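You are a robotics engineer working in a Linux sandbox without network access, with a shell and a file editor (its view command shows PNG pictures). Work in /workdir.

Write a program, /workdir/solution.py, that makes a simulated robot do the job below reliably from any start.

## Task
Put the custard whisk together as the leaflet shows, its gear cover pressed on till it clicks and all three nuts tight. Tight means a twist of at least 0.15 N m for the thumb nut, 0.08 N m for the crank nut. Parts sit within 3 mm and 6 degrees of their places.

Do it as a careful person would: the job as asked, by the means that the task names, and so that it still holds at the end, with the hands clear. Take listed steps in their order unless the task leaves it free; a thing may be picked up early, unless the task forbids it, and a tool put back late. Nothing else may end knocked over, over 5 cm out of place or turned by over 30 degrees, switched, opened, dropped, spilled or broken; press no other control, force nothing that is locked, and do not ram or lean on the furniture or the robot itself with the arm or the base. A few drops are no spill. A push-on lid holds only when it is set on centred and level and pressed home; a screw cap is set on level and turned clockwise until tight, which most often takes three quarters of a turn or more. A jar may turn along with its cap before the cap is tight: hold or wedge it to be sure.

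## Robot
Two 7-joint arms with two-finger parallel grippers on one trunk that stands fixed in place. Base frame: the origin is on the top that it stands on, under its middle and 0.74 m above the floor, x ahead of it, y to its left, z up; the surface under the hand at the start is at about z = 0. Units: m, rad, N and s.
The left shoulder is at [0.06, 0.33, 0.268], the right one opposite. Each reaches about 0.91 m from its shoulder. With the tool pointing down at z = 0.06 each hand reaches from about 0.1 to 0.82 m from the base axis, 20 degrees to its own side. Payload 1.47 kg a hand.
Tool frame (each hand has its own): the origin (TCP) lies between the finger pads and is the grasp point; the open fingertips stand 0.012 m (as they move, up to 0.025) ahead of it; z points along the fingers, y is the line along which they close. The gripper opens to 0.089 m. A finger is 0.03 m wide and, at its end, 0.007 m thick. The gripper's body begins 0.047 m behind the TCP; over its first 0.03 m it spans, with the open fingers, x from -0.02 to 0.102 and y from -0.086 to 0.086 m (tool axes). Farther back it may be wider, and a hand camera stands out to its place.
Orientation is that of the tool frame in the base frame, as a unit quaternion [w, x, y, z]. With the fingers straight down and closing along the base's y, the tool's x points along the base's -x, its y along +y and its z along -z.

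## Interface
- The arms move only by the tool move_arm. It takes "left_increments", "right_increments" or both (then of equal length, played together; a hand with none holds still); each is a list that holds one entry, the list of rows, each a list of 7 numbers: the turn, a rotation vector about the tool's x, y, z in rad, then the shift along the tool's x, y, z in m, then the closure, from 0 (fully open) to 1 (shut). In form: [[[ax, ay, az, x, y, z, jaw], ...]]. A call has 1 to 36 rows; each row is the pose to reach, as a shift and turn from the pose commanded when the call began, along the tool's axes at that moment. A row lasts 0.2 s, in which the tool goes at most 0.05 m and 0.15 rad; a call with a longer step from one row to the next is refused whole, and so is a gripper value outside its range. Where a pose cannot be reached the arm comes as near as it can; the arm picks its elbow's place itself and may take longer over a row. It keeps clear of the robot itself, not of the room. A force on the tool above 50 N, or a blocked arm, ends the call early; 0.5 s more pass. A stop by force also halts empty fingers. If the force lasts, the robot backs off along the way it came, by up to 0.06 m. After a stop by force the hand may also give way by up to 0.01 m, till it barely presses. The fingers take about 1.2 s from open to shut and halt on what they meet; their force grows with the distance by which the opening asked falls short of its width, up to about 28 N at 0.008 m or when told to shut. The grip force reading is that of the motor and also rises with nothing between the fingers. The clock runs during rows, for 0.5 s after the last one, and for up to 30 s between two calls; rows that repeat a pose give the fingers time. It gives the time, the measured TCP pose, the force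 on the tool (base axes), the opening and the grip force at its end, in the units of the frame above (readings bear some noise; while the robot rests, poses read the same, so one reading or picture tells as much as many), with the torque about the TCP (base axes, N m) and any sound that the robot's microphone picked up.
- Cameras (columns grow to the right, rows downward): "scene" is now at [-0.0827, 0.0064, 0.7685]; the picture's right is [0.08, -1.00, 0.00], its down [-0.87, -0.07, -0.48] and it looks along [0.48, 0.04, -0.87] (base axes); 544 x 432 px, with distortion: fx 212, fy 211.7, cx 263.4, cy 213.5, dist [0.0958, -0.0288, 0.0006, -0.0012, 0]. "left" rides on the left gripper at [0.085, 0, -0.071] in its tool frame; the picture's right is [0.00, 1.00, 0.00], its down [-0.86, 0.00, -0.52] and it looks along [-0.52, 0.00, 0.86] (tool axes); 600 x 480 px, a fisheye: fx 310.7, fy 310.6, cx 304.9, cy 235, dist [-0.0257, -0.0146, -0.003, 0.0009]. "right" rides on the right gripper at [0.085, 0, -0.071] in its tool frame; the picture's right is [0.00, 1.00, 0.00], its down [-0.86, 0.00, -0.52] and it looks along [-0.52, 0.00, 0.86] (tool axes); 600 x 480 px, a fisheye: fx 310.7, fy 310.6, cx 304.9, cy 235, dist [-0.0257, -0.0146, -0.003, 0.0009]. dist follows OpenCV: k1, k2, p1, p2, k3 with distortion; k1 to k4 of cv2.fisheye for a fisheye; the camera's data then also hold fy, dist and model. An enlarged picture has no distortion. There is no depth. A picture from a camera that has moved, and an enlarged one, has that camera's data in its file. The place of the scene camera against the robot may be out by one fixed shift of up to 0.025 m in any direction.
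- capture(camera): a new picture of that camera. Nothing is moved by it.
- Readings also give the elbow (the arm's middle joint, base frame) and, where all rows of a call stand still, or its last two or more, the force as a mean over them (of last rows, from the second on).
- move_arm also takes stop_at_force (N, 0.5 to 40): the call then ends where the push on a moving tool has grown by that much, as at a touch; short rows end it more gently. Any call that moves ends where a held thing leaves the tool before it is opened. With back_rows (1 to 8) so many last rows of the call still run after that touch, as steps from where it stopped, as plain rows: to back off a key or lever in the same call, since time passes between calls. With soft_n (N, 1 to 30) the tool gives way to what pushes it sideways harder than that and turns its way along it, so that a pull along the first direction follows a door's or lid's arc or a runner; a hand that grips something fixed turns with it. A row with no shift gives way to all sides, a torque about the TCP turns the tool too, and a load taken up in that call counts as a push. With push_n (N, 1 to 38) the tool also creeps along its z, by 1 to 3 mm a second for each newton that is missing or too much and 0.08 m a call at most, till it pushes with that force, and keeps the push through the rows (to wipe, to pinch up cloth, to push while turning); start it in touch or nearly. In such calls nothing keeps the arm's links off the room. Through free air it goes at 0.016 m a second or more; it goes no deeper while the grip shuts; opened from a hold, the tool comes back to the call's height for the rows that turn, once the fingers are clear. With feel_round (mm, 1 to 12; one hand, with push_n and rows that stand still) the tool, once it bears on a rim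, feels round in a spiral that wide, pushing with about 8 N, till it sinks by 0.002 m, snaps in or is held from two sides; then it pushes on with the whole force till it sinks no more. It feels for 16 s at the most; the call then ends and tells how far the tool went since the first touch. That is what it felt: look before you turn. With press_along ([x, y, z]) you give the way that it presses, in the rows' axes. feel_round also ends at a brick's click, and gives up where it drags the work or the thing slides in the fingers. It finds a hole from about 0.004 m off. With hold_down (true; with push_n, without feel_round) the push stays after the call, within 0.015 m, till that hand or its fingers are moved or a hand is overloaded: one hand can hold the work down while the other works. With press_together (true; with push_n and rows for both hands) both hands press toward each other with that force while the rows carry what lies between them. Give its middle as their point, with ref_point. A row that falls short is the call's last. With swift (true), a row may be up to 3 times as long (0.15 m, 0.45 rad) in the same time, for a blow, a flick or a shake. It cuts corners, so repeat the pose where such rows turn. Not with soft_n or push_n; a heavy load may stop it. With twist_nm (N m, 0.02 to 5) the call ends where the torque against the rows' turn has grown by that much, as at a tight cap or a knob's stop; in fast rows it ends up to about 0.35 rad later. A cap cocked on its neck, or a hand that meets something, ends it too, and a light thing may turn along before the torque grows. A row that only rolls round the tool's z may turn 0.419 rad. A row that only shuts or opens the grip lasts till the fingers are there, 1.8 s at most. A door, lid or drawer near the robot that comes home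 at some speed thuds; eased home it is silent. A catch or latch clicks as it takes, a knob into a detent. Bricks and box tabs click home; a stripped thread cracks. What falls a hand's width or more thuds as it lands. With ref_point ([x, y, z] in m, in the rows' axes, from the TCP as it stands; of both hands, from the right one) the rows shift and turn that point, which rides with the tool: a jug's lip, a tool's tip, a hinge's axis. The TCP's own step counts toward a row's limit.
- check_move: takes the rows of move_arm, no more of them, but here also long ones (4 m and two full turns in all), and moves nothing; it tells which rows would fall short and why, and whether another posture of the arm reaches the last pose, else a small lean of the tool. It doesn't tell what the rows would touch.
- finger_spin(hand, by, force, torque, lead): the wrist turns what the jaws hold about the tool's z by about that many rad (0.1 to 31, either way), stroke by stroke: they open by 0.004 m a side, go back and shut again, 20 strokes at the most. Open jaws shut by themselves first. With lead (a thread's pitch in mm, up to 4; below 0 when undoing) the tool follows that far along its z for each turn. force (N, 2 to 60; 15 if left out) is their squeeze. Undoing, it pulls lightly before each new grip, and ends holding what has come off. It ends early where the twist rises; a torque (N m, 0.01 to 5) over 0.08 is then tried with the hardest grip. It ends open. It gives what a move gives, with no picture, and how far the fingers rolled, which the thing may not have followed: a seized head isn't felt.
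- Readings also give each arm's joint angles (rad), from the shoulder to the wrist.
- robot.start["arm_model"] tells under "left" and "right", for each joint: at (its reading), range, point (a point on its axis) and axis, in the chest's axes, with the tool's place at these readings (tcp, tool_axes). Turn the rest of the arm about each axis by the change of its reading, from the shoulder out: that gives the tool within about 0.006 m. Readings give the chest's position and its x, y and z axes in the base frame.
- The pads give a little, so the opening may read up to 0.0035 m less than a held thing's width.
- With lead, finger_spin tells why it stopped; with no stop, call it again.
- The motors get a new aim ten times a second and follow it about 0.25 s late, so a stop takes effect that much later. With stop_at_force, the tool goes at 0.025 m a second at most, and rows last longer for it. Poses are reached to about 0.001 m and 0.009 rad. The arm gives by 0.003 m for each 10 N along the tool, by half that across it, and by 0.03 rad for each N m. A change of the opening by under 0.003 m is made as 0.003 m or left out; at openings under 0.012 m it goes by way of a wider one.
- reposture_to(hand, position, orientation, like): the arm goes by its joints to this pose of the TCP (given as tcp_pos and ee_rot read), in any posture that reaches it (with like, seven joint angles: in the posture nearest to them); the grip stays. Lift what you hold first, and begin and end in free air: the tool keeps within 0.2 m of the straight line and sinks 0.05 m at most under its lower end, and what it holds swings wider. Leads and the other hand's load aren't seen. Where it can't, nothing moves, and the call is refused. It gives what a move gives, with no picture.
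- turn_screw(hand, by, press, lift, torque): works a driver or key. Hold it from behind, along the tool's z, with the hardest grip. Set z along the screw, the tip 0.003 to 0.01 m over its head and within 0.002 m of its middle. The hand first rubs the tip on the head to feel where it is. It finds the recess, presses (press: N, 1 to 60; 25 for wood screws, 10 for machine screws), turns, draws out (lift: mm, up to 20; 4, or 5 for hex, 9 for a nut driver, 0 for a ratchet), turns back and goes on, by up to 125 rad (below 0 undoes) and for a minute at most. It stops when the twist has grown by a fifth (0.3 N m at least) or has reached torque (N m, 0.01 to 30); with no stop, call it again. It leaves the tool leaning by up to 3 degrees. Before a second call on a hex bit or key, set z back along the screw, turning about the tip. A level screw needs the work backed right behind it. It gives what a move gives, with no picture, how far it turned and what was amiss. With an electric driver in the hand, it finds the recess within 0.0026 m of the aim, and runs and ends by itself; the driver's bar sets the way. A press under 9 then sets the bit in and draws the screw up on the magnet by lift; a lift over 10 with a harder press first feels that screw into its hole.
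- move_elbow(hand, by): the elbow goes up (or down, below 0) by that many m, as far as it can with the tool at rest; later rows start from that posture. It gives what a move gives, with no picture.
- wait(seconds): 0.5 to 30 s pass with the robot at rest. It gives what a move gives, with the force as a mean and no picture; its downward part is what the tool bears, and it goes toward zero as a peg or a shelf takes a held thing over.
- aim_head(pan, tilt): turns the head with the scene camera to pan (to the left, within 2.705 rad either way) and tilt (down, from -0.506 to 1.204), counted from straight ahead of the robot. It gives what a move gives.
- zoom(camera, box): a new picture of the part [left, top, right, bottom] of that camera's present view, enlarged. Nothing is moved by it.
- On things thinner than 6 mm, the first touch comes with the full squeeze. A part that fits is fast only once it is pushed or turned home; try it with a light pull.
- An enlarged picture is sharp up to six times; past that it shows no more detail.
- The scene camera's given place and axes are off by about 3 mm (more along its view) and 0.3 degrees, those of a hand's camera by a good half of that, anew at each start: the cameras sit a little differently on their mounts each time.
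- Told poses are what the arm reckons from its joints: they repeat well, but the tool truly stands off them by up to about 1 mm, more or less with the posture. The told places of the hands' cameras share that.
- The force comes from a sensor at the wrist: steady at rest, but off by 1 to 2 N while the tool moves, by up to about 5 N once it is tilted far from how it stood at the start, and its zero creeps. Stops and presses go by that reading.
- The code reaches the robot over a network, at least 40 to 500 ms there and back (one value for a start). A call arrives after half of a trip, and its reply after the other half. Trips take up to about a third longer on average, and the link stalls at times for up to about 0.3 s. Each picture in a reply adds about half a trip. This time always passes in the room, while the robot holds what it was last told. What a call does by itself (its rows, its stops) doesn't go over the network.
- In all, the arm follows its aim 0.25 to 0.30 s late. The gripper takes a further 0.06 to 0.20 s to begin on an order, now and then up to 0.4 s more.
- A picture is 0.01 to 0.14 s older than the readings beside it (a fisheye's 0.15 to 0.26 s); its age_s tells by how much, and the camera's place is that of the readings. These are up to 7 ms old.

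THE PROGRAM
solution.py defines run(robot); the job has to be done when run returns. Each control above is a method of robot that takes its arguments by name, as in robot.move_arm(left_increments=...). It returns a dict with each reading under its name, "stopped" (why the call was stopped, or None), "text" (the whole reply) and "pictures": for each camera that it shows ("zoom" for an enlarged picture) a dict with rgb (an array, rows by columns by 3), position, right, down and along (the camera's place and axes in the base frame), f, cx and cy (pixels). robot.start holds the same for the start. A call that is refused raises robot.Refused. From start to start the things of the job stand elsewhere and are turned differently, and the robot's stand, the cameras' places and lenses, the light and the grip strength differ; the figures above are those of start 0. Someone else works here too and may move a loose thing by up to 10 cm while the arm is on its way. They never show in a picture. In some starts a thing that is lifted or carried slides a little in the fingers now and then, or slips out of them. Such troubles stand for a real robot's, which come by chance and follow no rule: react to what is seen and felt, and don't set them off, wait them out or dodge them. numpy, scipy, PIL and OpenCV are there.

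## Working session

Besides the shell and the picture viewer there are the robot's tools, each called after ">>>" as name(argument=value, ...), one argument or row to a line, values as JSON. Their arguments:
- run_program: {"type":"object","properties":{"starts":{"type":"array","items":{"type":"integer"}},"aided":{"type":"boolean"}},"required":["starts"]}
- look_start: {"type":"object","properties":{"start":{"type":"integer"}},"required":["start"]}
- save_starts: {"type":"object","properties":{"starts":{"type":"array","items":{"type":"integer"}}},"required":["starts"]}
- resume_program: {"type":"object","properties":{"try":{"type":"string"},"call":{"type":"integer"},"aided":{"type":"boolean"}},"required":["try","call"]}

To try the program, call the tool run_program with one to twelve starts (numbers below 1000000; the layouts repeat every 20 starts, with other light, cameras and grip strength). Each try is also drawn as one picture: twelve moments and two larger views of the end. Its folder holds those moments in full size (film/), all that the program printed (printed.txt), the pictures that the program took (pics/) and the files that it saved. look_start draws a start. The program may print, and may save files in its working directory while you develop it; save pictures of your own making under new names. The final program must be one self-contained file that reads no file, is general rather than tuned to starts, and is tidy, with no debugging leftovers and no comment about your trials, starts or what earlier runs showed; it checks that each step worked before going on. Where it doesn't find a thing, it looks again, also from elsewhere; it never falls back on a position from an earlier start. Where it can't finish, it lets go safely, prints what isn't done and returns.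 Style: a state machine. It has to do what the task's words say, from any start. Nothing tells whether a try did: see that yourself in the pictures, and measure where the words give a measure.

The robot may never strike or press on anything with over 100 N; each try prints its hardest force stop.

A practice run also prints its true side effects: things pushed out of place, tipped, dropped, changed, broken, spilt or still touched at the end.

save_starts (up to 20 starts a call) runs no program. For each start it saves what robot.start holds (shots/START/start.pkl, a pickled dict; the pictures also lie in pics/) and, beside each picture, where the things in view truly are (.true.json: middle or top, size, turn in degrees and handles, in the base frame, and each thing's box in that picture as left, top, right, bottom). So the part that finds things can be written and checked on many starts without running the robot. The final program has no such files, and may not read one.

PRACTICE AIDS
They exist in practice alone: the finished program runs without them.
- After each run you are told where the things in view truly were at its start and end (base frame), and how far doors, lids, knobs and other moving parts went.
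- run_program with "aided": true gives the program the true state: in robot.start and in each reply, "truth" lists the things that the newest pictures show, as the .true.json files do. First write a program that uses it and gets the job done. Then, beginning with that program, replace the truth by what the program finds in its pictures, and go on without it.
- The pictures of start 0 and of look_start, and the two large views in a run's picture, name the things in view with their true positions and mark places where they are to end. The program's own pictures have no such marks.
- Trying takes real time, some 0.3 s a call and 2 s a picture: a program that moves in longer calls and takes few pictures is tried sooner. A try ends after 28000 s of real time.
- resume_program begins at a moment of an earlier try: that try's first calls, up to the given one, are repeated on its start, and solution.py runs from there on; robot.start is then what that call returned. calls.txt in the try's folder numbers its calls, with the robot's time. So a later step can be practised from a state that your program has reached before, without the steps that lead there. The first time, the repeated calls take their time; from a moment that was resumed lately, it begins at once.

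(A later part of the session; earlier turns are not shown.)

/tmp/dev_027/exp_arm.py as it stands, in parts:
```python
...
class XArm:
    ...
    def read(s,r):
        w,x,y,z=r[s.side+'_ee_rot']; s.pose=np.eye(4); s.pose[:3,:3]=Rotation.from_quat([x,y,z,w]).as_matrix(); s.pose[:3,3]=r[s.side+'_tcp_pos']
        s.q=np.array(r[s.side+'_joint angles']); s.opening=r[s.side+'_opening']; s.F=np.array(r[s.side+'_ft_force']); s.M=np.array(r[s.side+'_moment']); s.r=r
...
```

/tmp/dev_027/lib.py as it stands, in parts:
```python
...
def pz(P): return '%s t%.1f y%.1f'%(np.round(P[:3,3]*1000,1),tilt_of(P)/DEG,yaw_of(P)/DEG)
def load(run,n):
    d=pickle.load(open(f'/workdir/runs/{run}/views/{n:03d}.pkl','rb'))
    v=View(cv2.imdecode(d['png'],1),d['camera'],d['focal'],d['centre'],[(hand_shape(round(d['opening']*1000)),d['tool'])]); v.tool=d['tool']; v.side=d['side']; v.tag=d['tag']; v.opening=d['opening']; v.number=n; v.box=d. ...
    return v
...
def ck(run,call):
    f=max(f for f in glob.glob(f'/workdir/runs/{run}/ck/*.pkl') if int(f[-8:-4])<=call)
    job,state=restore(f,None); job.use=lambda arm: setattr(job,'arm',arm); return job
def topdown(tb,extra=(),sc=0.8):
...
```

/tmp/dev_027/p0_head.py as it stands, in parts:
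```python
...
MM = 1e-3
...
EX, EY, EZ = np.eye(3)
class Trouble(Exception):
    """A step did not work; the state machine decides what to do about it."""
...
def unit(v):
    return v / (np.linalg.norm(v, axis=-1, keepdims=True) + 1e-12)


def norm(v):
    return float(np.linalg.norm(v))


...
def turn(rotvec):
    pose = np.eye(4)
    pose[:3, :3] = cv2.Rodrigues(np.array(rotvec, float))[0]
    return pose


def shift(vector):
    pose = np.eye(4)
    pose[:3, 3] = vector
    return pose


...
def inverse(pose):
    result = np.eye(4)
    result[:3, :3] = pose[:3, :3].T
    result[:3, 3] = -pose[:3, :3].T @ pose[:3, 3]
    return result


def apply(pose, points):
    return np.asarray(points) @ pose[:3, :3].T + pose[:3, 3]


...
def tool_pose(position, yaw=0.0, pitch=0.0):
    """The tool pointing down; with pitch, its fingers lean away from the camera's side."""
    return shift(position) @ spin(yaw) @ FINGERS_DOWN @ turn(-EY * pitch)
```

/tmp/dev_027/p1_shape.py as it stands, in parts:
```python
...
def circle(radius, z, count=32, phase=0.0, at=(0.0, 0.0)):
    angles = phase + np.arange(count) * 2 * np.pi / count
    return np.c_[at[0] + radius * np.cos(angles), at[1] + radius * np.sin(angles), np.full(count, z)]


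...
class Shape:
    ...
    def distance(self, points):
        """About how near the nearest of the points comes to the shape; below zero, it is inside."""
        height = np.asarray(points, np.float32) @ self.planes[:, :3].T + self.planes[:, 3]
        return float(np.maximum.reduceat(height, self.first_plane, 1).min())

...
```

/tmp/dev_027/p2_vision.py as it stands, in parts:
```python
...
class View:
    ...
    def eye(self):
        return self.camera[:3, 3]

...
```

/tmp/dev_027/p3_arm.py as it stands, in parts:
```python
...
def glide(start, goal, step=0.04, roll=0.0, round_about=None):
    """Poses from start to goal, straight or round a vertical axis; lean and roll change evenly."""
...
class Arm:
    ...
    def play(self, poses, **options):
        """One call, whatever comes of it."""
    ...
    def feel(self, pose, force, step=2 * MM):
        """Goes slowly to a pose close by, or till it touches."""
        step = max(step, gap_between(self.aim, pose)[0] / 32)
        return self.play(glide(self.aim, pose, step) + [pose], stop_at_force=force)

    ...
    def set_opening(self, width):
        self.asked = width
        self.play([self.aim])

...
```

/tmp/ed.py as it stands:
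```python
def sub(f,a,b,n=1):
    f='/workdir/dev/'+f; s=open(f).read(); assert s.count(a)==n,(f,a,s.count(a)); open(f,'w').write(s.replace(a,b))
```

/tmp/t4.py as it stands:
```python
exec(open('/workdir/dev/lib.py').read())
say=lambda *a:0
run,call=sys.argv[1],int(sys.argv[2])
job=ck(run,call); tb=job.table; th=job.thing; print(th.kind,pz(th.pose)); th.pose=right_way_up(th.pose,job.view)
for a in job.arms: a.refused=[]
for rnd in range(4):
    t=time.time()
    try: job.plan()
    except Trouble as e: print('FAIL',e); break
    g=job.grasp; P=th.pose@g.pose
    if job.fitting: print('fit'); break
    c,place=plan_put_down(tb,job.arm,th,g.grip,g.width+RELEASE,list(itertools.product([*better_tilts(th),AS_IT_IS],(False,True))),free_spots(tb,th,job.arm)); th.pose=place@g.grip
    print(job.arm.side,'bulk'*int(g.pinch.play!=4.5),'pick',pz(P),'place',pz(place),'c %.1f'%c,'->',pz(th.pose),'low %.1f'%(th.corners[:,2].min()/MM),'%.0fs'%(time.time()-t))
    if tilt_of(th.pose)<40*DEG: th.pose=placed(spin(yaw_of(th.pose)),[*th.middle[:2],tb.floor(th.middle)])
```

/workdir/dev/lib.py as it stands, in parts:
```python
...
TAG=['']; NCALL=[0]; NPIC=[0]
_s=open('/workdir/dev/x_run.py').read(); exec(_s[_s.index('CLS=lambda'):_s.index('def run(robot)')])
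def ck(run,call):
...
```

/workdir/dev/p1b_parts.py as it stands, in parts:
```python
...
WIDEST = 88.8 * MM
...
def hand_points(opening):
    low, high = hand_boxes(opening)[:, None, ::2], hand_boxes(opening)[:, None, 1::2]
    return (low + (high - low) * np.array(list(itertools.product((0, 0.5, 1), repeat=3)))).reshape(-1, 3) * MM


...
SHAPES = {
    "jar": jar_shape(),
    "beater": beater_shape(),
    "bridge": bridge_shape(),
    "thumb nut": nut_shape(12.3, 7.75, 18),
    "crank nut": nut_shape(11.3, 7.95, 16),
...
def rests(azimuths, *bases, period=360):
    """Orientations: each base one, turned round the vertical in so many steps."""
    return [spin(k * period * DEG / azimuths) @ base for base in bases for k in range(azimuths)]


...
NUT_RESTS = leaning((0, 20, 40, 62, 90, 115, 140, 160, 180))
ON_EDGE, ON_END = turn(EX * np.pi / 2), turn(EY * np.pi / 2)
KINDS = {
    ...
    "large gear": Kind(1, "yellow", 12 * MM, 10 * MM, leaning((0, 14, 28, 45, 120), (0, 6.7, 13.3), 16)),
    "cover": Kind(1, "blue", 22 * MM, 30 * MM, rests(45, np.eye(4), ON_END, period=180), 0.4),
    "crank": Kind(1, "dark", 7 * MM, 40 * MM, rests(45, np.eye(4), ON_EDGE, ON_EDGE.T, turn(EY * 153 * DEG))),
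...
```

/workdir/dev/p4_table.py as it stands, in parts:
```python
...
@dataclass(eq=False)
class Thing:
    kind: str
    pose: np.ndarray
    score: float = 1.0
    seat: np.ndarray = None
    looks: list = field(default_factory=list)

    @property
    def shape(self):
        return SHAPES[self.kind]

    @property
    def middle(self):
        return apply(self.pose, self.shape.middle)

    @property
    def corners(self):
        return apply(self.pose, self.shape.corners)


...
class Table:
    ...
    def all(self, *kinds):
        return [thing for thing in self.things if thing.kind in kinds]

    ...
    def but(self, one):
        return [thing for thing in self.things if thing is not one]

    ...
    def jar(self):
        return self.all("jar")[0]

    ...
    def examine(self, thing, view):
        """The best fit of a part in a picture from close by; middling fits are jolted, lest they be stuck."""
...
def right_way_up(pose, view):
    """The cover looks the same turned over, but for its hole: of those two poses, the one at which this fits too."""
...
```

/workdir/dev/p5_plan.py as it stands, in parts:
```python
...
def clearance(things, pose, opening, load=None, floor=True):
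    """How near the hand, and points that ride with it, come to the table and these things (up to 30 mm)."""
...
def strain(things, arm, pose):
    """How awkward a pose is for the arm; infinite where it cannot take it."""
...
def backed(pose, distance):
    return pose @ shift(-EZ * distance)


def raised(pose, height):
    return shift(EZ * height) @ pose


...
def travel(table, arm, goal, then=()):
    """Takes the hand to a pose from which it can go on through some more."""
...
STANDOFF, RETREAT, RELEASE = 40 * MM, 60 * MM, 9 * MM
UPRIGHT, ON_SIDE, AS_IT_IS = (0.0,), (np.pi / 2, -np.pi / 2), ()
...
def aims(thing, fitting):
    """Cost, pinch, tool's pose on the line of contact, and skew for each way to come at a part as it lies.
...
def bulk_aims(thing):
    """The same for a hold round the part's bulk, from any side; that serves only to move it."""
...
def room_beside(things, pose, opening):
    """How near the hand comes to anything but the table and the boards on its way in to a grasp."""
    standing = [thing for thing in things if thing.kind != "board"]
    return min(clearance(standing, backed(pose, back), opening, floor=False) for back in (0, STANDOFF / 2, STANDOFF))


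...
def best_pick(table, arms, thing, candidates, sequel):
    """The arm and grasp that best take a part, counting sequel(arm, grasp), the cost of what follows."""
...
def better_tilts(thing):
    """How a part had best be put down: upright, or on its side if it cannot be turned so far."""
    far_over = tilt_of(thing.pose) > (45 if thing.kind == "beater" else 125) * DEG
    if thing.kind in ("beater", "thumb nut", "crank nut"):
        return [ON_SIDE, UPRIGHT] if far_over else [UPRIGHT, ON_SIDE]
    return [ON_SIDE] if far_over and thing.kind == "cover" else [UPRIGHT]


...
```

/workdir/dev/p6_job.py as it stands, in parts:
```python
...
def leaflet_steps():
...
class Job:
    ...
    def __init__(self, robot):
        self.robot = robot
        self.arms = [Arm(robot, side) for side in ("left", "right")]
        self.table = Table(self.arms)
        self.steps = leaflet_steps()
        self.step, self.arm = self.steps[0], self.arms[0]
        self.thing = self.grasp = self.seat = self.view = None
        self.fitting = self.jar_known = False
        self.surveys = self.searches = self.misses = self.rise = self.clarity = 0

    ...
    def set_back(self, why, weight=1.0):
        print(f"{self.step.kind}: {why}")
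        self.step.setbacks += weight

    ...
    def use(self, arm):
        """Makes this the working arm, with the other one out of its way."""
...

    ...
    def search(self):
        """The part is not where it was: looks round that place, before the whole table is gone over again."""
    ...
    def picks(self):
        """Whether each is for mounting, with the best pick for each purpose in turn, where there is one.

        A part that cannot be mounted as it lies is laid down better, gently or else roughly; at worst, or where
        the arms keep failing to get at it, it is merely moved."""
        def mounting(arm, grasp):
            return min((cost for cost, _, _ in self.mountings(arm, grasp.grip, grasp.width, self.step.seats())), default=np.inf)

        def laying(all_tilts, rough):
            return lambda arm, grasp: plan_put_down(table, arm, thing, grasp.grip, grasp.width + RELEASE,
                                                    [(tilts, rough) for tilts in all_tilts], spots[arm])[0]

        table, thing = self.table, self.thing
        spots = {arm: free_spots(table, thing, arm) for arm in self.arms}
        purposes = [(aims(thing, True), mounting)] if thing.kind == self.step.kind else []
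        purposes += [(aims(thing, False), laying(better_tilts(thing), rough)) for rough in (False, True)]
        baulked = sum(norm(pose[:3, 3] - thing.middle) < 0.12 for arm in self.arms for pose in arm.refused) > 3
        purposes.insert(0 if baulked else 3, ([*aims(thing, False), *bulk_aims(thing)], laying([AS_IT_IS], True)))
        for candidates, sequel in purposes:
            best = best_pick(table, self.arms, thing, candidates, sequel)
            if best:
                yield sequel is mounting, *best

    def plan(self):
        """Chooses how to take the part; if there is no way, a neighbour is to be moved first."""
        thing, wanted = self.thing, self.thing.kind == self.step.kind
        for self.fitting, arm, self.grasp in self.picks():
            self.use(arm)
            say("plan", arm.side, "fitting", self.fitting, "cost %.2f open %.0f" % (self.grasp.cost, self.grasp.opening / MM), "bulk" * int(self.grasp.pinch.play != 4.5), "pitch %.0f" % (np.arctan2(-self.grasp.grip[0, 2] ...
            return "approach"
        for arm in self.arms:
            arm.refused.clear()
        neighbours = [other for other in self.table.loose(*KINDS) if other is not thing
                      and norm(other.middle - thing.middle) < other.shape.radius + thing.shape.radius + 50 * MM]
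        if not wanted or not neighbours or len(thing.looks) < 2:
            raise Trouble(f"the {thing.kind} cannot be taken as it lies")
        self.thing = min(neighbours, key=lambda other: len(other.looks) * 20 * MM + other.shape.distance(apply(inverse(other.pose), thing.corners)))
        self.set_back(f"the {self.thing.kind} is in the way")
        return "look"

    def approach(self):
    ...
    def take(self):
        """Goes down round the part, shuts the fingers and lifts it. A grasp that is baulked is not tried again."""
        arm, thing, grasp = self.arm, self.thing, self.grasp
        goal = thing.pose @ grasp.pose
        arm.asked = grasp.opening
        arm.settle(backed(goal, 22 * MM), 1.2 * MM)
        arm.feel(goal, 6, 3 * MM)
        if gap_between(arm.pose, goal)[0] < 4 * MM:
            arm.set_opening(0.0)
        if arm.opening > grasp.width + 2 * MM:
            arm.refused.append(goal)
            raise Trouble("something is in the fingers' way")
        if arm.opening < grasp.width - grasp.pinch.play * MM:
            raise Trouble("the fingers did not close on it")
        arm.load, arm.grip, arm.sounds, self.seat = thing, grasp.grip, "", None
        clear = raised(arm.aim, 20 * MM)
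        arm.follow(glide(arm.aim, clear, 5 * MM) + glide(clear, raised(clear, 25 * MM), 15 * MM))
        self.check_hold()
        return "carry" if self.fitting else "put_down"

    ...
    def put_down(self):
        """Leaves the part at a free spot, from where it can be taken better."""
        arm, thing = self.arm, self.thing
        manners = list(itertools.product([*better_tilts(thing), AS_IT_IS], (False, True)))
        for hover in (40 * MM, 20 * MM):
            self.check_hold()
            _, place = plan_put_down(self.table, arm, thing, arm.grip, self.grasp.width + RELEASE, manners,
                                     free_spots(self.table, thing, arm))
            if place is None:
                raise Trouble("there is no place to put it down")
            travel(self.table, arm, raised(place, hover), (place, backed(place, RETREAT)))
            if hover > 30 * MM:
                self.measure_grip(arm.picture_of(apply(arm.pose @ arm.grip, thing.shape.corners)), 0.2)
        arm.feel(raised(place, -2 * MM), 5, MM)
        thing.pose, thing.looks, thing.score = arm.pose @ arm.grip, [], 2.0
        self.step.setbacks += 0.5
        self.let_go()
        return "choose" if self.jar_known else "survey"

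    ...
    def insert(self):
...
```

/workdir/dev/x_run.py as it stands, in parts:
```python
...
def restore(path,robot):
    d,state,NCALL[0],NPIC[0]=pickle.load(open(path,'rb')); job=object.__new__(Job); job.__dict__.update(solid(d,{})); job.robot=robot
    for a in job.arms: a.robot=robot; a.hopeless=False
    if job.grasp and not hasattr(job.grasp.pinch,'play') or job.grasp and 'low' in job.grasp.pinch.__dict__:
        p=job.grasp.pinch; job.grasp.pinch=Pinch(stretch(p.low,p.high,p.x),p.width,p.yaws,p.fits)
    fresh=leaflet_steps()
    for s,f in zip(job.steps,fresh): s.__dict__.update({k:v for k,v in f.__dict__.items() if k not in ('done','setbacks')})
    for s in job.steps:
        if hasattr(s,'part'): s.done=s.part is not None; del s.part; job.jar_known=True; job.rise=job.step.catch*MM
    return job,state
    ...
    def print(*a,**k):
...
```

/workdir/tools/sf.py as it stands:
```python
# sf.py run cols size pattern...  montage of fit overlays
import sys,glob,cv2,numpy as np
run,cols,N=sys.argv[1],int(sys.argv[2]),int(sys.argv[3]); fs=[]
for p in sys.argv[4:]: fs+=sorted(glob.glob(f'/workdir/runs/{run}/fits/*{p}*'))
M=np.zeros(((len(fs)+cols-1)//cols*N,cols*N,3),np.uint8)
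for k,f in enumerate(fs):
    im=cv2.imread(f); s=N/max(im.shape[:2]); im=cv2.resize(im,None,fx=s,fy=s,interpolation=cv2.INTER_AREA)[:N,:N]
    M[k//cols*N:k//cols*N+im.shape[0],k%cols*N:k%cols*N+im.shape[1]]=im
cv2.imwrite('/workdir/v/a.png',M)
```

```bash
cd /workdir && cp -r dev /tmp/dev_029 && cat > /tmp/e1.py <<'E'
exec(open('/tmp/ed.py').read())
sub('p1b_parts.py','rests(45, np.eye(4), ON_END, period=180), 0.4)','rests(45, np.eye(4), ON_EDGE, period=180), 0.4)')
sub('p1b_parts.py','ON_EDGE, ON_END = turn(EX * np.pi / 2), turn(EY * np.pi / 2)','ON_EDGE = turn(EX * np.pi / 2)')
s=open('/workdir/dev/p5_plan.py').read().rstrip('\n')+'''


def slides(table, thing):
    """Costs and shifts that take a part into the open; one on its edge is to fall onto its underside."""
    def room(step):
        return solid.query(skin + step)[0].min()

    def floor(step):
        return max(map(table.floor, skin[::10] + step))

    skin = apply(thing.pose, thing.shape.skin)
    around = np.vstack([apply(other.pose, other.shape.skin) for other in table.but(thing) if other.kind != "board"])
    solid, outline = cKDTree(around), cKDTree(around[:, :2])
    for step in circle(60 * MM, 0, 16):
        if floor(step) <= floor(0) and all(room(share * step) > min(room(0), 6 * MM) + (8 * share - 2) * MM
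                                           for share in np.linspace(0.1, 1, 10)):
            cost = 2 * unit(step) @ thing.pose[:3, 2] + 5 * norm(thing.middle + step - table.jar.middle)
            yield cost - 50 * min(outline.query((skin + step)[:, :2])[0].min(), 50 * MM), step


def drags(table, arms, thing):
    """Cost, arm, tool's pose and shift for each way to slide a part along the table under the shut fingertips."""
    others, core = table.but(thing), apply(thing.pose, thing.shape.core)
    steps = sorted(slides(table, thing), key=lambda item: item[0])[:4] if thing.corners[:, 2].min() < 25 * MM else []
    spots = [core.mean(0), *core[np.argsort(-core[:, 2])[:len(core) // 2:max(1, len(core) // 8)]]]
    for spot, yaw, pitch in itertools.product(spots, np.radians(range(0, 360, 30)), np.radians([0, 25, -25, 50])):
        hand = apply(tool_pose(np.zeros(3), yaw, pitch), hand_points(0))
        tips = hand[hand[:, 2] < hand[:, 2].min() + MM].mean(0)
        first = tool_pose([*spot[:2], core[:, 2].max()] - tips, yaw, pitch)
        room = min(room_beside(others, raised(first, -5 * MM), 0), clearance([thing], backed(first, STANDOFF), 0))
        for cost, step in steps if room > 3 * MM else ():
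            last = shift(step) @ first
            if min(clearance(others, pose, opening) for pose, opening in (
                    (shift(step / 2) @ first, 0), (last, 0), (backed(last, RETREAT), WIDEST))) > 3 * MM:
                cost += 2 * abs(pitch) + 40 * norm((spot - core.mean(0))[:2]) + 10 * MM / room
                yield from ((cost + max(strain(others, arm, pose) for pose in (first, last)), arm, first, step)
                            for arm in arms if norm((spot - arm.kinematics.shoulder)[:2]) < 0.78)

'''
open('/workdir/dev/p5_plan.py','w').write(s+'\n')
sub('p4_table.py','''class Thing:
    kind: str''','''class Thing:
    """seat: its pose in the jar's frame, once it is mounted. looks: the places from which it was seen as it lies.
    shunted: it has been moved for want of anything better."""
    kind: str''')
sub('p4_table.py','''    looks: list = field(default_factory=list)
''','''    looks: list = field(default_factory=list)
    shunted: bool = False
''')
sub('p6_job.py','''        """Whether each is for mounting, with the best pick for each purpose in turn, where there is one.

        A part that cannot be mounted as it lies is laid down better, gently or else roughly; at worst, or where
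        the arms keep failing to get at it, it is merely moved."""''','''        """Yields the purposes for which the part can be taken, the best first, each with its arm and grasp.

        A part that cannot be mounted as it lies is laid down better, gently or else roughly; at worst, or where
        the arms keep failing to get at it, it is merely moved."""''')
sub('p6_job.py','''        purposes = [(aims(thing, True), mounting)] if thing.kind == self.step.kind else []
        purposes += [(aims(thing, False), laying(better_tilts(thing), rough)) for rough in (False, True)]
        baulked = sum(norm(pose[:3, 3] - thing.middle) < 0.12 for arm in self.arms for pose in arm.refused) > 3
        purposes.insert(0 if baulked else 3, ([*aims(thing, False), *bulk_aims(thing)], laying([AS_IT_IS], True)))
        for candidates, sequel in purposes:
            best = best_pick(table, self.arms, thing, candidates, sequel)
            if best:
                yield sequel is mounting, *best
''','''        purposes = [("mount", aims(thing, True), mounting)] if thing.kind == self.step.kind else []
        purposes += [("lay", aims(thing, False), laying(better_tilts(thing), rough)) for rough in (False, True)]
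        baulked = sum(norm(pose[:3, 3] - thing.middle) < 0.12 for arm in self.arms for pose in arm.refused) > 3
        if not thing.shunted:
            purposes.insert(0 if baulked else 3, ("move", [*aims(thing, False), *bulk_aims(thing)], laying([AS_IT_IS], True)))
        for purpose, candidates, sequel in purposes:
            best = best_pick(table, self.arms, thing, candidates, sequel)
            if best:
                yield purpose, *best
''')
sub('p6_job.py','''        """Chooses how to take the part; if there is no way, a neighbour is to be moved first."""
        thing, wanted = self.thing, self.thing.kind == self.step.kind
        for self.fitting, arm, self.grasp in self.picks():''','''        """Chooses how to take the part; if there is no way, a neighbour is to be moved first, or the part slid."""
        thing, wanted = self.thing, self.thing.kind == self.step.kind
        for self.purpose, arm, self.grasp in self.picks():''')
sub('p6_job.py','"fitting", self.fitting, "cost','self.purpose, "cost')
sub('p6_job.py','''        if not wanted or not neighbours or len(thing.looks) < 2:
            raise Trouble(f"the {thing.kind} cannot be taken as it lies")
        self.thing = min(neighbours, key=lambda other: len(other.looks) * 20 * MM + other.shape.distance(apply(inverse(other.pose), thing.corners)))
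        self.set_back(f"the {self.thing.kind} is in the way")
        return "look"
''','''        if len(thing.looks) < 2:
            self.set_back(f"the {thing.kind} cannot be taken as it lies", 0.5)
            return "look"
        if not wanted or not neighbours:
            return "drag"
        self.thing = min(neighbours, key=lambda other: len(other.looks) * 20 * MM
                         + other.shape.distance(apply(inverse(other.pose), thing.corners)))
        self.set_back(f"the {self.thing.kind} is in the way")
        return "look"

    def drag(self):
        """Slides a part that the fingers cannot get round into the open, under their shut tips."""
        thing = self.thing
        thing.shunted = False
        options = [option for option in drags(self.table, self.arms, thing) if option[0] < np.inf]
        if not options:
            raise Trouble(f"the {thing.kind} can be neither taken nor slid")
        _, arm, first, step = min(options, key=lambda option: option[0])
        say("drag", arm.side, pz(first), step / MM)  # DEV
        self.use(arm)
        arm.set_opening(2 * MM)
        travel(self.table, arm, backed(first, STANDOFF), (first, shift(step) @ first))
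        arm.feel(backed(first, -5 * MM), 3)
        pressed = raised(arm.pose, -1.5 * MM)
        arm.play([pressed, pressed, *glide(pressed, shift(step) @ pressed, 4 * MM)], stop_at_force=15)
        thing.pose, thing.looks = shift((arm.pose - pressed)[:3, 3] * [1, 1, 0]) @ thing.pose, []
        arm.feel(backed(arm.pose, RETREAT), 15, 6 * MM)
        self.step.setbacks += 1
        return "choose"
''')
sub('p6_job.py','''        self.thing = self.grasp = self.seat = self.view = None
        self.fitting = self.jar_known = False
''','''        self.thing = self.purpose = self.grasp = self.seat = self.view = None
        self.jar_known = False
''')
sub('p6_job.py','return "carry" if self.fitting else "put_down"','return "carry" if self.purpose == "mount" else "put_down"')
sub('p6_job.py','thing.pose, thing.looks, thing.score = arm.pose @ arm.grip, [], 2.0','thing.pose, thing.looks, thing.score, thing.shunted = arm.pose @ arm.grip, [], 2.0, self.purpose == "move"')
sub('x_run.py',"    fresh=leaflet_steps()\n","    fresh=leaflet_steps()\n    if not hasattr(job,'purpose'): job.purpose='mount' if job.fitting else 'lay'\n")
E
python3 /tmp/e1.py; sed -i 's/job.fitting/(job.purpose=="mount")/' tools/tfuzz.py tools/tplan.py tools/tdrop.py /tmp/t4.py; grep -n "fitting" dev/p*.py tools/*.py
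cat > /tmp/t6.py <<'E'
exec(open('/workdir/dev/lib.py').read())
job=ck('029_start123',101); tb=job.table; th=job.thing; print(th.kind,pz(th.pose))
t=time.time(); o=[x for x in drags(tb,job.arms,th) if x[0]<np.inf]; print(len(o),time.time()-t); c,a,f,s=min(o,key=lambda x:x[0]); print(c,a.side,pz(f),s)
cv2.imwrite('v/a.png',topdown(tb,[(f,0),(shift(s)@f,0)]))
job=ck('029_start121',89); import re; log=open('runs/029_start121/log.txt').read()
for n in (34,35,36,38,39,52,54,55,56,69):
    call=int(re.search(r'#(\d+) zoom %d '%n,log).group(1)); job=ck('029_start121',call); v=load('029_start121',n); v.white=[a for a in job.arms if a.side==v.side][0].white
    f=job.table.examine(job.thing,v); print(n,'%.2f'%f.score,pz(right_way_up(f.pose,v)),np.round(apply(f.pose,SHAPES['cover'].middle)*1000))
E
OMP_NUM_THREADS=1 python3 /tmp/t6.py
```

```text
dev/p0_head.py:3:Each part is found by its colour, measured by fitting its edges in the hand cameras' pictures, stood
dev/p2_vision.py:2:# Pictures, and fitting a shape's edges to them
dev/p5_plan.py:246:def aims(thing, fitting):
dev/p5_plan.py:253:        pitches = {sign * pitch for pitch in (pinch.fits if fitting else range(0, 181, 10)) for sign in (1, -1)}
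tools/lg.py:20:        if re.search(r'!!!|TWIST|fitting False|feel_round|Traceback|Error|finger_spin.*stopped',l): print(n,c(l)[:230])
cover [234.1 128.2  26.2] t180.0 y-73.2
175 6.722890615463257
0.1388479738145666 right [234.9 127.2  47.3] t180.0 y0.0 [-0.06 -0.02  0.  ]
34 0.56 [ 179.8 -155.3   39.8] t90.0 y163.6 [ 183. -143.   40.]
35 0.66 [ 180.7 -155.3   39.3] t90.2 y162.8 [ 184. -143.   39.]
36 0.59 [ 179.5 -155.6   39.5] t89.9 y163.5 [ 183. -144.   40.]
38 0.34 [ 111.3 -164.2   12.7] t0.5 y163.4 [ 111. -164.   25.]
39 0.31 [ 131.6 -140.8   40.6] t90.5 y163.1 [ 135. -129.   41.]
52 0.56 [ 179.5 -158.7   38.1] t92.1 y163.3 [ 183. -147.   38.]
54 0.68 [ 180.4 -156.1   39.7] t90.0 y163.4 [ 184. -144.   40.]
55 0.57 [ 180.9 -155.6   39.6] t89.9 y163.1 [ 185. -144.   40.]
56 0.63 [ 180.4 -155.9   39.7] t90.2 y163.3 [ 184. -144.   40.]
69 0.33 [242.3 187.3  35. ] t92.0 y0.7 [242. 175.  35.]
```

```bash
cd /workdir && python3 - <<'E'
exec(open('/tmp/ed.py').read())
sub('p6_job.py','''cannot be taken as it lies", 0.5)
            return "look"''','''cannot be taken as it lies", 0.5)
            return "choose"''')
E
tools/dev.sh $'SPIN=1\nRESUME="/workdir/runs/029_start123/ck/0101.pkl"\nSTOP=lambda job,state: job.step.setbacks>9'
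```

```text
2547 solution.py
```

>>> resume_program(
  try="029_start123",
  call=101,
)

```text
start 123: the program crashed; ended at 214 s after 0 calls; force stops 0; side effects: none; picture: runs/030_start123/film.png
truly, at the start (base frame, m): whisk jar middle [0.331, 0.096, 0.053], turned 120.0 degrees; whisk bridge middle [0.29, 0.558, 0.031], turned -178.0 degrees; beater middle [0.483, 0.229, 0.051], turned 100.0 degrees; small gear middle [0.384, -0.405, 0.006], turned -12.0 degrees; beater middle [0.421, 0.346, 0.025], turned 179.0 degrees; small gear middle [0.354, -0.148, 0.016], turned -96.0 degrees; large gear middle [0.363, -0.248, 0.028], turned 65.0 degrees; crank middle [0.243, -0.08, 0.03], turned 44.0 degrees; thumb nut middle [0.36, 0.485, 0.019], turned 45.0 degrees; thumb nut middle [0.346, 0.291, 0.019], turned -87.0 degrees; gear cover middle [0.449, -0.117, 0.023], turned -84.0 degrees; crank nut middle [0.48, -0.224, 0.018], turned -125.0 degrees; gear board middle [0.368, -0.175, 0.005], turned -90.0 degrees; whisk leaflet middle [0.621, 0.12, 0.133], turned -91.0 degrees
truly, at the end (base frame, m): whisk jar middle [0.331, 0.096, 0.053], turned 120.0 degrees; whisk bridge middle [0.29, 0.558, 0.031], turned -178.0 degrees; beater middle [0.483, 0.229, 0.051], turned 100.0 degrees; small gear middle [0.384, -0.405, 0.006], turned -12.0 degrees; beater middle [0.421, 0.346, 0.025], turned 179.0 degrees; small gear middle [0.354, -0.148, 0.016], turned -96.0 degrees; large gear middle [0.363, -0.248, 0.028], turned 65.0 degrees; crank middle [0.243, -0.08, 0.03], turned 44.0 degrees; thumb nut middle [0.36, 0.485, 0.019], turned 45.0 degrees; thumb nut middle [0.346, 0.291, 0.019], turned -87.0 degrees; gear cover middle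 [0.233, 0.129, 0.013], turned 73.0 degrees; crank nut middle [0.48, -0.224, 0.018], turned -125.0 degrees; beater board middle [0.368, 0.375, 0.014], turned -90.0 degrees; gear board middle [0.368, -0.175, 0.005], turned -90.0 degrees; whisk leaflet middle [0.621, 0.12, 0.133], turned -91.0 degrees
Traceback (most recent call last):
  File "solution.py", line 2517, in run
    rng=np.random.default_rng(int(abs(robot.start['left_tcp_pos'][0])*1e4+robot.start['pictures']['left']['rgb'].sum())); decided=set(); _follow=Arm.follow
                                                                          ~~~~~~~~~~~~~~~~~~~~~~~^^^^^^^^
KeyError: 'left'
```

```bash
cd /workdir && python3 - <<'E'
exec(open('/tmp/ed.py').read())
sub('x_run.py',"robot.start['pictures']['left']['rgb'].sum()","job.arms[0].lens['rgb'].sum()")
E
tools/dev.sh $'SPIN=1\nRESUME="/workdir/runs/029_start123/ck/0101.pkl"\nSTOP=lambda job,state: job.step.setbacks>9'
```

```text
2547 solution.py
```

>>> resume_program(
  try="029_start123",
  call=101,
)

```text
start 123: the program ran to its end; ended at 474 s after 83 calls; force stops 0; side effects: cw cover is still touched; picture: runs/031_start123/film.png
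truly, at the start (base frame, m): whisk jar middle [0.331, 0.096, 0.053], turned 120.0 degrees; whisk bridge middle [0.29, 0.558, 0.031], turned -178.0 degrees; beater middle [0.483, 0.229, 0.051], turned 100.0 degrees; small gear middle [0.384, -0.405, 0.006], turned -12.0 degrees; beater middle [0.421, 0.346, 0.025], turned 179.0 degrees; small gear middle [0.354, -0.148, 0.016], turned -96.0 degrees; large gear middle [0.363, -0.248, 0.028], turned 65.0 degrees; crank middle [0.243, -0.08, 0.03], turned 44.0 degrees; thumb nut middle [0.36, 0.485, 0.019], turned 45.0 degrees; thumb nut middle [0.346, 0.291, 0.019], turned -87.0 degrees; gear cover middle [0.449, -0.117, 0.023], turned -84.0 degrees; crank nut middle [0.48, -0.224, 0.018], turned -125.0 degrees; gear board middle [0.368, -0.175, 0.005], turned -90.0 degrees; whisk leaflet middle [0.621, 0.12, 0.133], turned -91.0 degrees
truly, at the end (base frame, m): whisk jar middle [0.331, 0.096, 0.053], turned 120.0 degrees; whisk bridge middle [0.29, 0.558, 0.031], turned -178.0 degrees; beater middle [0.483, 0.229, 0.051], turned 100.0 degrees; small gear middle [0.384, -0.405, 0.006], turned -12.0 degrees; beater middle [0.421, 0.346, 0.025], turned 179.0 degrees; small gear middle [0.354, -0.148, 0.016], turned -96.0 degrees; large gear middle [0.363, -0.248, 0.028], turned 65.0 degrees; crank middle [0.243, -0.08, 0.03], turned 44.0 degrees; thumb nut middle [0.36, 0.485, 0.019], turned 45.0 degrees; thumb nut middle [0.346, 0.291, 0.019], turned -87.0 degrees; gear cover middle [0.56, 0.52, 0.059], turned 98.0 degrees; crank nut middle [0.48, -0.224, 0.018], turned -125.0 degrees; beater board middle [0.368, 0.375, 0.014], turned -90.0 degrees; whisk leaflet middle [0.621, 0.12, 0.133], turned -91.0 degrees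; gear board middle [0.368, -0.175, 0.005], turned -90.0 degrees
cover: the grasp does not suit it after all
cover: the grasp does not suit it after all
cover: something is in the fingers' way
cover: something is in the fingers' way
cover: something is in the fingers' way
dev stop
```

```bash
cd /workdir && cut -c1-230 runs/031_start123/log.txt | sed -n 1,125p
```

```text
[   1] == recover cover call 101
[   2] #102 wait {'seconds': 1} []
[   5] #103 L 7 {'stop_at_force': 20} dt2.2 [232.  101.5 169.5] F [-0.9 -0.6  0. ] M [ 0.11 -0.13 -0.02] op89.0 q7 -0.78 
[   5] == choose cover call 103
[   5] == look cover call 103
[  11] #105 L 17  dt3.2 [330.5 599.7 301.8] F [ 0.3 -0.5  0.2] M [0.05 0.04 0.  ] op89.0 q7 -2.23 
[  15] #107 R 19  dt3.5 [212.4 128.  129.6] F [0.  0.2 0.7] M [-0.04  0.01 -0.02] op88.3 q7 -1.72 
[  17] #108 zoom 34 right [191, 74, 429, 312] dt1.9
[  19]    look cover [0.6] [234.3 129.   26.5] t178.2 y-131.2
[  20]    hole 0.78 0.13 [0.] [234.3 129.   26.5] t178.2 y-131.2
[  20] == plan cover call 108
[  42] == drag cover call 108
[  49] drag right [234.8 128.2  46.7] t180.0 y0.0 [-55.43 -22.96   0.  ]
[  74] #109 R 1  dt24.8 [212.7 127.8 129.8] F [0.  0.2 0.6] M [-0.03  0.   -0.02] op2.6 q7 -1.72 
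[  78] #111 R 3 {'stop_at_force': 10} dt2.7 [234.5 128.1  86.1] F [0.1 0.  0.7] M [-0.02 -0.01  0.  ] op2.6 q7 -2.03 
[  82] #112 R 24 {'stop_at_force': 3} dt4.6 [234.4 128.4  41.4] F [0.1 0.  0.9] M [-0.01 -0.02  0.  ] op2.6 q7 -2.07 
[  87] #113 R 18 {'stop_at_force': 15} dt4.7 [178.8 104.8  39.9] F [0.  0.  0.6] M [-0.01 -0.03 -0.01] op2.6 q7 -1.94 
[  90] #114 R 12 {'stop_at_force': 15} dt3.1 [179.1 104.7  99.9] F [-0.2  0.1  0.7] M [-0.03 -0.05 -0.01] op2.6 q7 -1.88 
[  90] == choose cover call 114
[  90] == look cover call 114
[  98] #116 R 20  dt4.3 [ 329.  -480.4  299.9] F [-0.1  0.2  0.8] M [-0.08 -0.02  0.  ] op2.6 q7 -1.51 
[ 103] #118 L 17  dt4.0 [179.8  85.2 129.8] F [-0.7 -0.9  0.2] M [ 0.15 -0.12 -0.01] op89.0 q7 -0.72 
[ 105] #119 zoom 35 left [209, 76, 425, 292] dt1.8
[ 107]    look cover [0.55] [203.  128.4   0.8] t0.2 y60.5
[ 107]    hole 0.05 0.48 [0.] [203.  128.4   0.8] t0.2 y60.5
[ 119] #121 L 17  dt4.7 [331.8 599.8 299.7] F [ 0.2 -0.2  0. ] M [0.   0.01 0.  ] op89.0 q7 -2.25 
[ 125] #123 R 20  dt5.0 [212.8 146.1 128.5] F [-0.2  0.   1.3] M [ 0.02 -0.07 -0.01] op89.0 q7 0.22 
[ 126] #124 zoom 36 right [206, 87, 406, 287] dt1.9
[ 128]    look cover [0.54] [203.6 129.7  26.5] t179.9 y9.1
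[ 128]    hole 0.29 0.02 [0.] [203.6 129.7  26.5] t179.9 y9.1
[ 128] == plan cover call 124
[ 144] #126 R 20  dt4.4 [ 330.9 -479.8  300.7] F [-0.2  0.2  1.2] M [-0.09 -0.02  0.  ] op89.0 q7 -1.52 
[ 144] plan left lay cost 1.90 open 76  pitch -140 [200.4 124.   29.1] t140.0 y60.1
[ 144] == approach cover call 126
[ 149] #128 L 20  dt4.3 [188.1 100.5  60.8] F [-2.4 -1.9  0. ] M [ 0.27 -0.29 -0.11] op76.2 q7 -0.75 
[ 151] #129 zoom 37 left [192, 99, 425, 332] dt2.0
[ 152]    pick cover [0.41 0.36] [204.8 132.6  25.5] t179.5 y28.7
[ 152] !!! cover: the grasp does not suit it after all
[ 152] == plan cover call 129
[ 158] plan left lay cost 2.28 open 70  pitch 140 [202.  127.7  27.4] t140.0 y-120.0
[ 158] == approach cover call 129
[ 168] #131 L 20  dt4.2 [188.6 102.8 153.5] F [-2.4 -2.  -0.1] M [ 0.28 -0.3  -0.11] op70.1 q7 0.62 
[ 171] #132 L 14  dt2.8 [189.8 105.9  58.6] F [-2.5 -2.   0. ] M [ 0.26 -0.3  -0.12] op70.1 q7 1.59 
[ 173] #133 zoom 38 left [171, 131, 434, 394] dt1.7
[ 173]    pick cover [0.59 0.35] [205.  132.   26.3] t179.7 y57.7
[ 173]    moved 0.5 mm 0.1 deg
[ 173] == take cover call 133
[ 175] #134 L 5 {'stop_at_force': 8} dt1.6 [195.4 115.1  44.8] F [-2.3 -2.1  0.4] M [ 0.25 -0.28 -0.1 ] op64.6 q7 1.57 
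[ 176] #135 L 9 {'stop_at_force': 6} dt1.8 [202.7 127.2  28.1] F [-2.5 -2.3 -0.1] M [ 0.33 -0.32 -0.1 ] op64.6 q7 1.56 
[ 178] #136 L 1  dt2.0 [202.7 127.2  28.2] F [-2.4 -2.2  0.1] M [ 0.31 -0.31 -0.09] op57.9 q7 1.56 
[ 181] #137 L 7  dt2.7 [202.5 127.5  73.3] F [-2.2 -1.7 -0.4] M [ 0.26 -0.27 -0.09] op57.9 q7 1.52 
[ 181] == put_down cover call 137
[ 190] #139 L 20  dt7.5 [516.4 390.9 181.7] F [-0.9 -0.4 -0.2] M [ 0.05 -0.12  0.08] op57.9 q7 0.77 
[ 194] #140 L 8  dt3.7 [553.4 534.4 104.1] F [-0.4 -0.3 -0.7] M [-0.03 -0.08  0.06] op57.9 q7 1.15 
[ 196] #141 zoom 39 left [138, 147, 462, 470] dt2.0
[ 196]    held cover [0.62] [554.1 532.9 102.4] t90.2 y120.2
[ 196]    grip change 0 [-3.05 -0.14 -1.81] [-0.11  0.25 -0.07]
[ 201] #143 L 2 {'stop_at_force': 10} dt2.8 [552.7 534.2  80.6] F [-0.6 -0.4 -0.8] M [-0.03 -0.09  0.08] op57.9 q7 1.13 
[ 207] #144 L 23 {'stop_at_force': 5} dt6.4 [552.8 534.8  61.4] F [-0.6 -0.6  0. ] M [-0.02 -0.08  0.06] op57.9 q7 1.11 ["stopped in row 23 (left hand): the force on the tool changed by as much as was asked; the commanded pose now
[ 209] #145 L 1  dt1.9 [552.8 534.8  61.3] F [-0.4  0.  -0.4] M [-0.07 -0.09  0.04] op67.2 q7 1.11 
[ 211] #146 L 7  dt1.7 [529.6 574.7  99. ] F [-0.4 -0.3 -0.5] M [-0.05 -0.11  0.06] op67.2 q7 1.11 
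[ 211] == choose cover call 146
[ 211] == look cover call 146
[ 214] #148 L 7  dt1.8 [549.8 540.3 177. ] F [-0.3 -0.4  0. ] M [ 0.05 -0.06  0.02] op89.0 q7 1.69 
[ 216] #149 zoom 40 left [218, 131, 383, 295] dt1.7
[ 218]    look cover [0.66] [554.6 532.5  60.4] t89.8 y120.1
[ 218]    hole 0.52 0.09 [0.] [554.6 532.5  60.4] t89.8 y120.1
[ 218] == plan cover call 149
[ 220] plan left lay cost 1.60 open 76  pitch -60 [565.4 513.6  70.6] t150.2 y119.0
[ 220] == approach cover call 149
[ 229] #151 L 20  dt4.5 [569.1 507.2 158.9] F [ 0.  -0.7 -0.2] M [0.12 0.02 0.  ] op76.2 q7 -0.07 
[ 232] #152 L 9  dt2.6 [575.  495.9 104.9] F [-0.1 -1.1 -0.5] M [ 0.19  0.01 -0.03] op76.2 q7 -0.64 
[ 234] #153 zoom 41 left [174, 143, 426, 395] dt2.4
[ 235]    pick cover [0.72 0.65] [554.6 532.1  60.6] t89.7 y120.0
[ 235] !!! cover: the grasp does not suit it after all
[ 235] == plan cover call 153
[ 238] plan left lay cost 0.68 open 76  pitch -60 [562.4 518.4  74.3] t150.3 y119.3
[ 238] == approach cover call 153
[ 243] #155 L 2  dt1.2 [571.8 500.9 108.4] F [-0.4 -1.2 -0.5] M [ 0.23 -0.02 -0.05] op76.2 q7 -0.65 
[ 244] #156 zoom 42 left [171, 132, 427, 388] dt1.8
[ 245]    pick cover [0.6  0.65] [554.5 532.2  60.4] t89.8 y120.0
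[ 245]    moved 0.2 mm 0.1 deg
[ 245] == take cover call 156
[ 247] #157 L 5 {'stop_at_force': 8} dt2.2 [567.4 509.1  92.9] F [-0.4 -1.2 -0.6] M [ 0.24 -0.02 -0.05] op76.2 q7 -0.65 
[ 250] #158 L 9 {'stop_at_force': 6} dt2.7 [562.8 518.9  74.4] F [-0.3 -1.3 -0.9] M [ 0.25  0.01 -0.04] op76.2 q7 -0.64 
[ 253] #159 L 1  dt2.6 [562.9 518.7  74.8] F [-0.5 -1.3 -0.1] M [ 0.22 -0.03 -0.04] op64.6 q7 -0.63 
[ 253] !!! cover: something is in the fingers' way
[ 253] == recover cover call 159
[ 255] #160 wait {'seconds': 1} []
[ 257] #161 L 1  dt1.9 [562.7 518.9  74.7] F [-0.8 -0.9 -1. ] M [ 0.21 -0.05 -0.06] op76.5 q7 -0.63 
[ 260] #162 L 6 {'stop_at_force': 20} dt2.7 [572.1 501.2 108.9] F [-0.3 -1.  -0.9] M [ 0.22  0.   -0.04] op76.5 q7 -0.65 
[ 260] == choose cover call 162
[ 260] == look cover call 162
[ 264] #164 L 4  dt2.3 [570.9 503.7 176.9] F [-0.6 -0.7 -0.1] M [ 0.12 -0.08 -0.01] op89.0 q7 -0.87 
[ 266] #165 zoom 43 left [219, 131, 385, 297] dt1.9
[ 268]    look cover [0.63] [554.4 531.8  59.7] t90.0 y120.0
[ 269]    hole 0.42 0.13 [0.] [554.4 531.8  59.7] t90.0 y120.0
[ 269] == plan cover call 165
[ 277] plan left move cost 0.13 open 76  pitch -90 [562.4 518.   75.2] t180.0 y-157.5
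[ 277] == approach cover call 165
[ 289] #167 L 4 {'stop_at_force': 10} dt4.0 [562.2 517.6 115.3] F [-0.1 -0.7  0.2] M [ 0.11 -0.02  0.02] op76.2 q7 -0.92 
[ 291] #168 zoom 44 left [194, 176, 405, 387] dt2.0
[ 291]    pick cover [0.61 0.62] [554.4 532.   60.2] t90.1 y120.0
[ 291]    moved 0.5 mm 0.2 deg
[ 291] == take cover call 168
[ 294] #169 L 5 {'stop_at_force': 8} dt2.5 [562.5 518.   97.3] F [-0.5 -0.2  0.1] M [ 0.05 -0.07  0.01] op76.2 q7 -0.89 
[ 297] #170 L 9 {'stop_at_force': 6} dt3.1 [561.8 517.7  75. ] F [-0.3 -0.4  0.1] M [ 0.06 -0.05  0.01] op76.2 q7 -0.88 
[ 301] #171 L 1  dt3.7 [562.2 518.   75.2] F [-0.3 -0.3  0.1] M [ 0.05 -0.04  0.01] op65.9 q7 -0.88 
[ 301] !!! cover: something is in the fingers' way
[ 301] == recover cover call 171
[ 305] #172 wait {'seconds': 1} []
[ 307] #173 L 1  dt2.3 [562.2 518.   75.2] F [-0.3 -0.5 -0.1] M [ 0.08 -0.04  0.01] op76.5 q7 -0.88 
[ 310] #174 L 6 {'stop_at_force': 20} dt2.9 [562.1 517.8 115.6] F [-0.7 -0.3 -0.1] M [ 0.06 -0.1   0.01] op76.8 q7 -0.92 
[ 310] == choose cover call 174
[ 310] == look cover call 174
[ 316] #176 L 13  dt3.7 [550.2 502.9 177.1] F [-0.9 -0.7  0.2] M [ 0.11 -0.13  0.  ] op88.3 q7 -1.80 
[ 317] #177 zoom 45 left [207, 108, 415, 317] dt1.8
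[ 321]    look cover [0.48] [554.3 532.2  60. ] t90.9 y120.7
[ 321]    hole 0.22 0.06 [0.] [554.3 532.2  60. ] t90.9 y120.7
[ 321] == plan cover call 177
[ 329] plan left move cost 0.13 open 76  pitch 90 [562.2 518.   75.3] t178.8 y-142.8
[ 329] == approach cover call 177
[ 343] #179 L 20  dt5.3 [557.  511.2 160.9] F [-0.6 -0.7  0. ] M [ 0.12 -0.09  0.01] op76.8 q7 0.33 
[ 348] #180 L 17  dt4.7 [561.7 517.2 115.3] F [-0.5 -0.5  0.1] M [ 0.09 -0.07  0.02] op76.5 q7 1.99 
[ 350] #181 zoom 46 left [191, 161, 411, 381] dt1.9
```

```bash
cd /workdir && python3 tools/sf.py 031_start123 3 520 037_ 038_ 039_ 041_ 042_ 044_ && cut -c1-200 runs/031_start123/log.txt | sed -n 126,150p
```

```text
[ 350]    pick cover [0.46 0.49] [554.  532.1  60.5] t90.2 y120.6
[ 350]    moved 0.7 mm 1.0 deg
[ 350] == take cover call 181
[ 353] #182 L 5 {'stop_at_force': 8} dt2.4 [562.  518.6  97.9] F [-0.4 -0.7  0.5] M [ 0.11 -0.07  0.01] op76.5 q7 1.99 
[ 355] #183 L 9 {'stop_at_force': 6} dt2.2 [562.1 517.7  75.9] F [-0.3 -0.2  0.2] M [ 0.05 -0.05  0.03] op76.5 q7 2.02 
[ 358] #184 L 1  dt3.0 [562.2 517.9  76.3] F [ 0.1 -0.6  0.4] M [0.09 0.01 0.03] op65.3 q7 2.02 
[ 358] !!! cover: something is in the fingers' way
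[ 358] == recover cover call 184
[ 358] !!! dev stop
```

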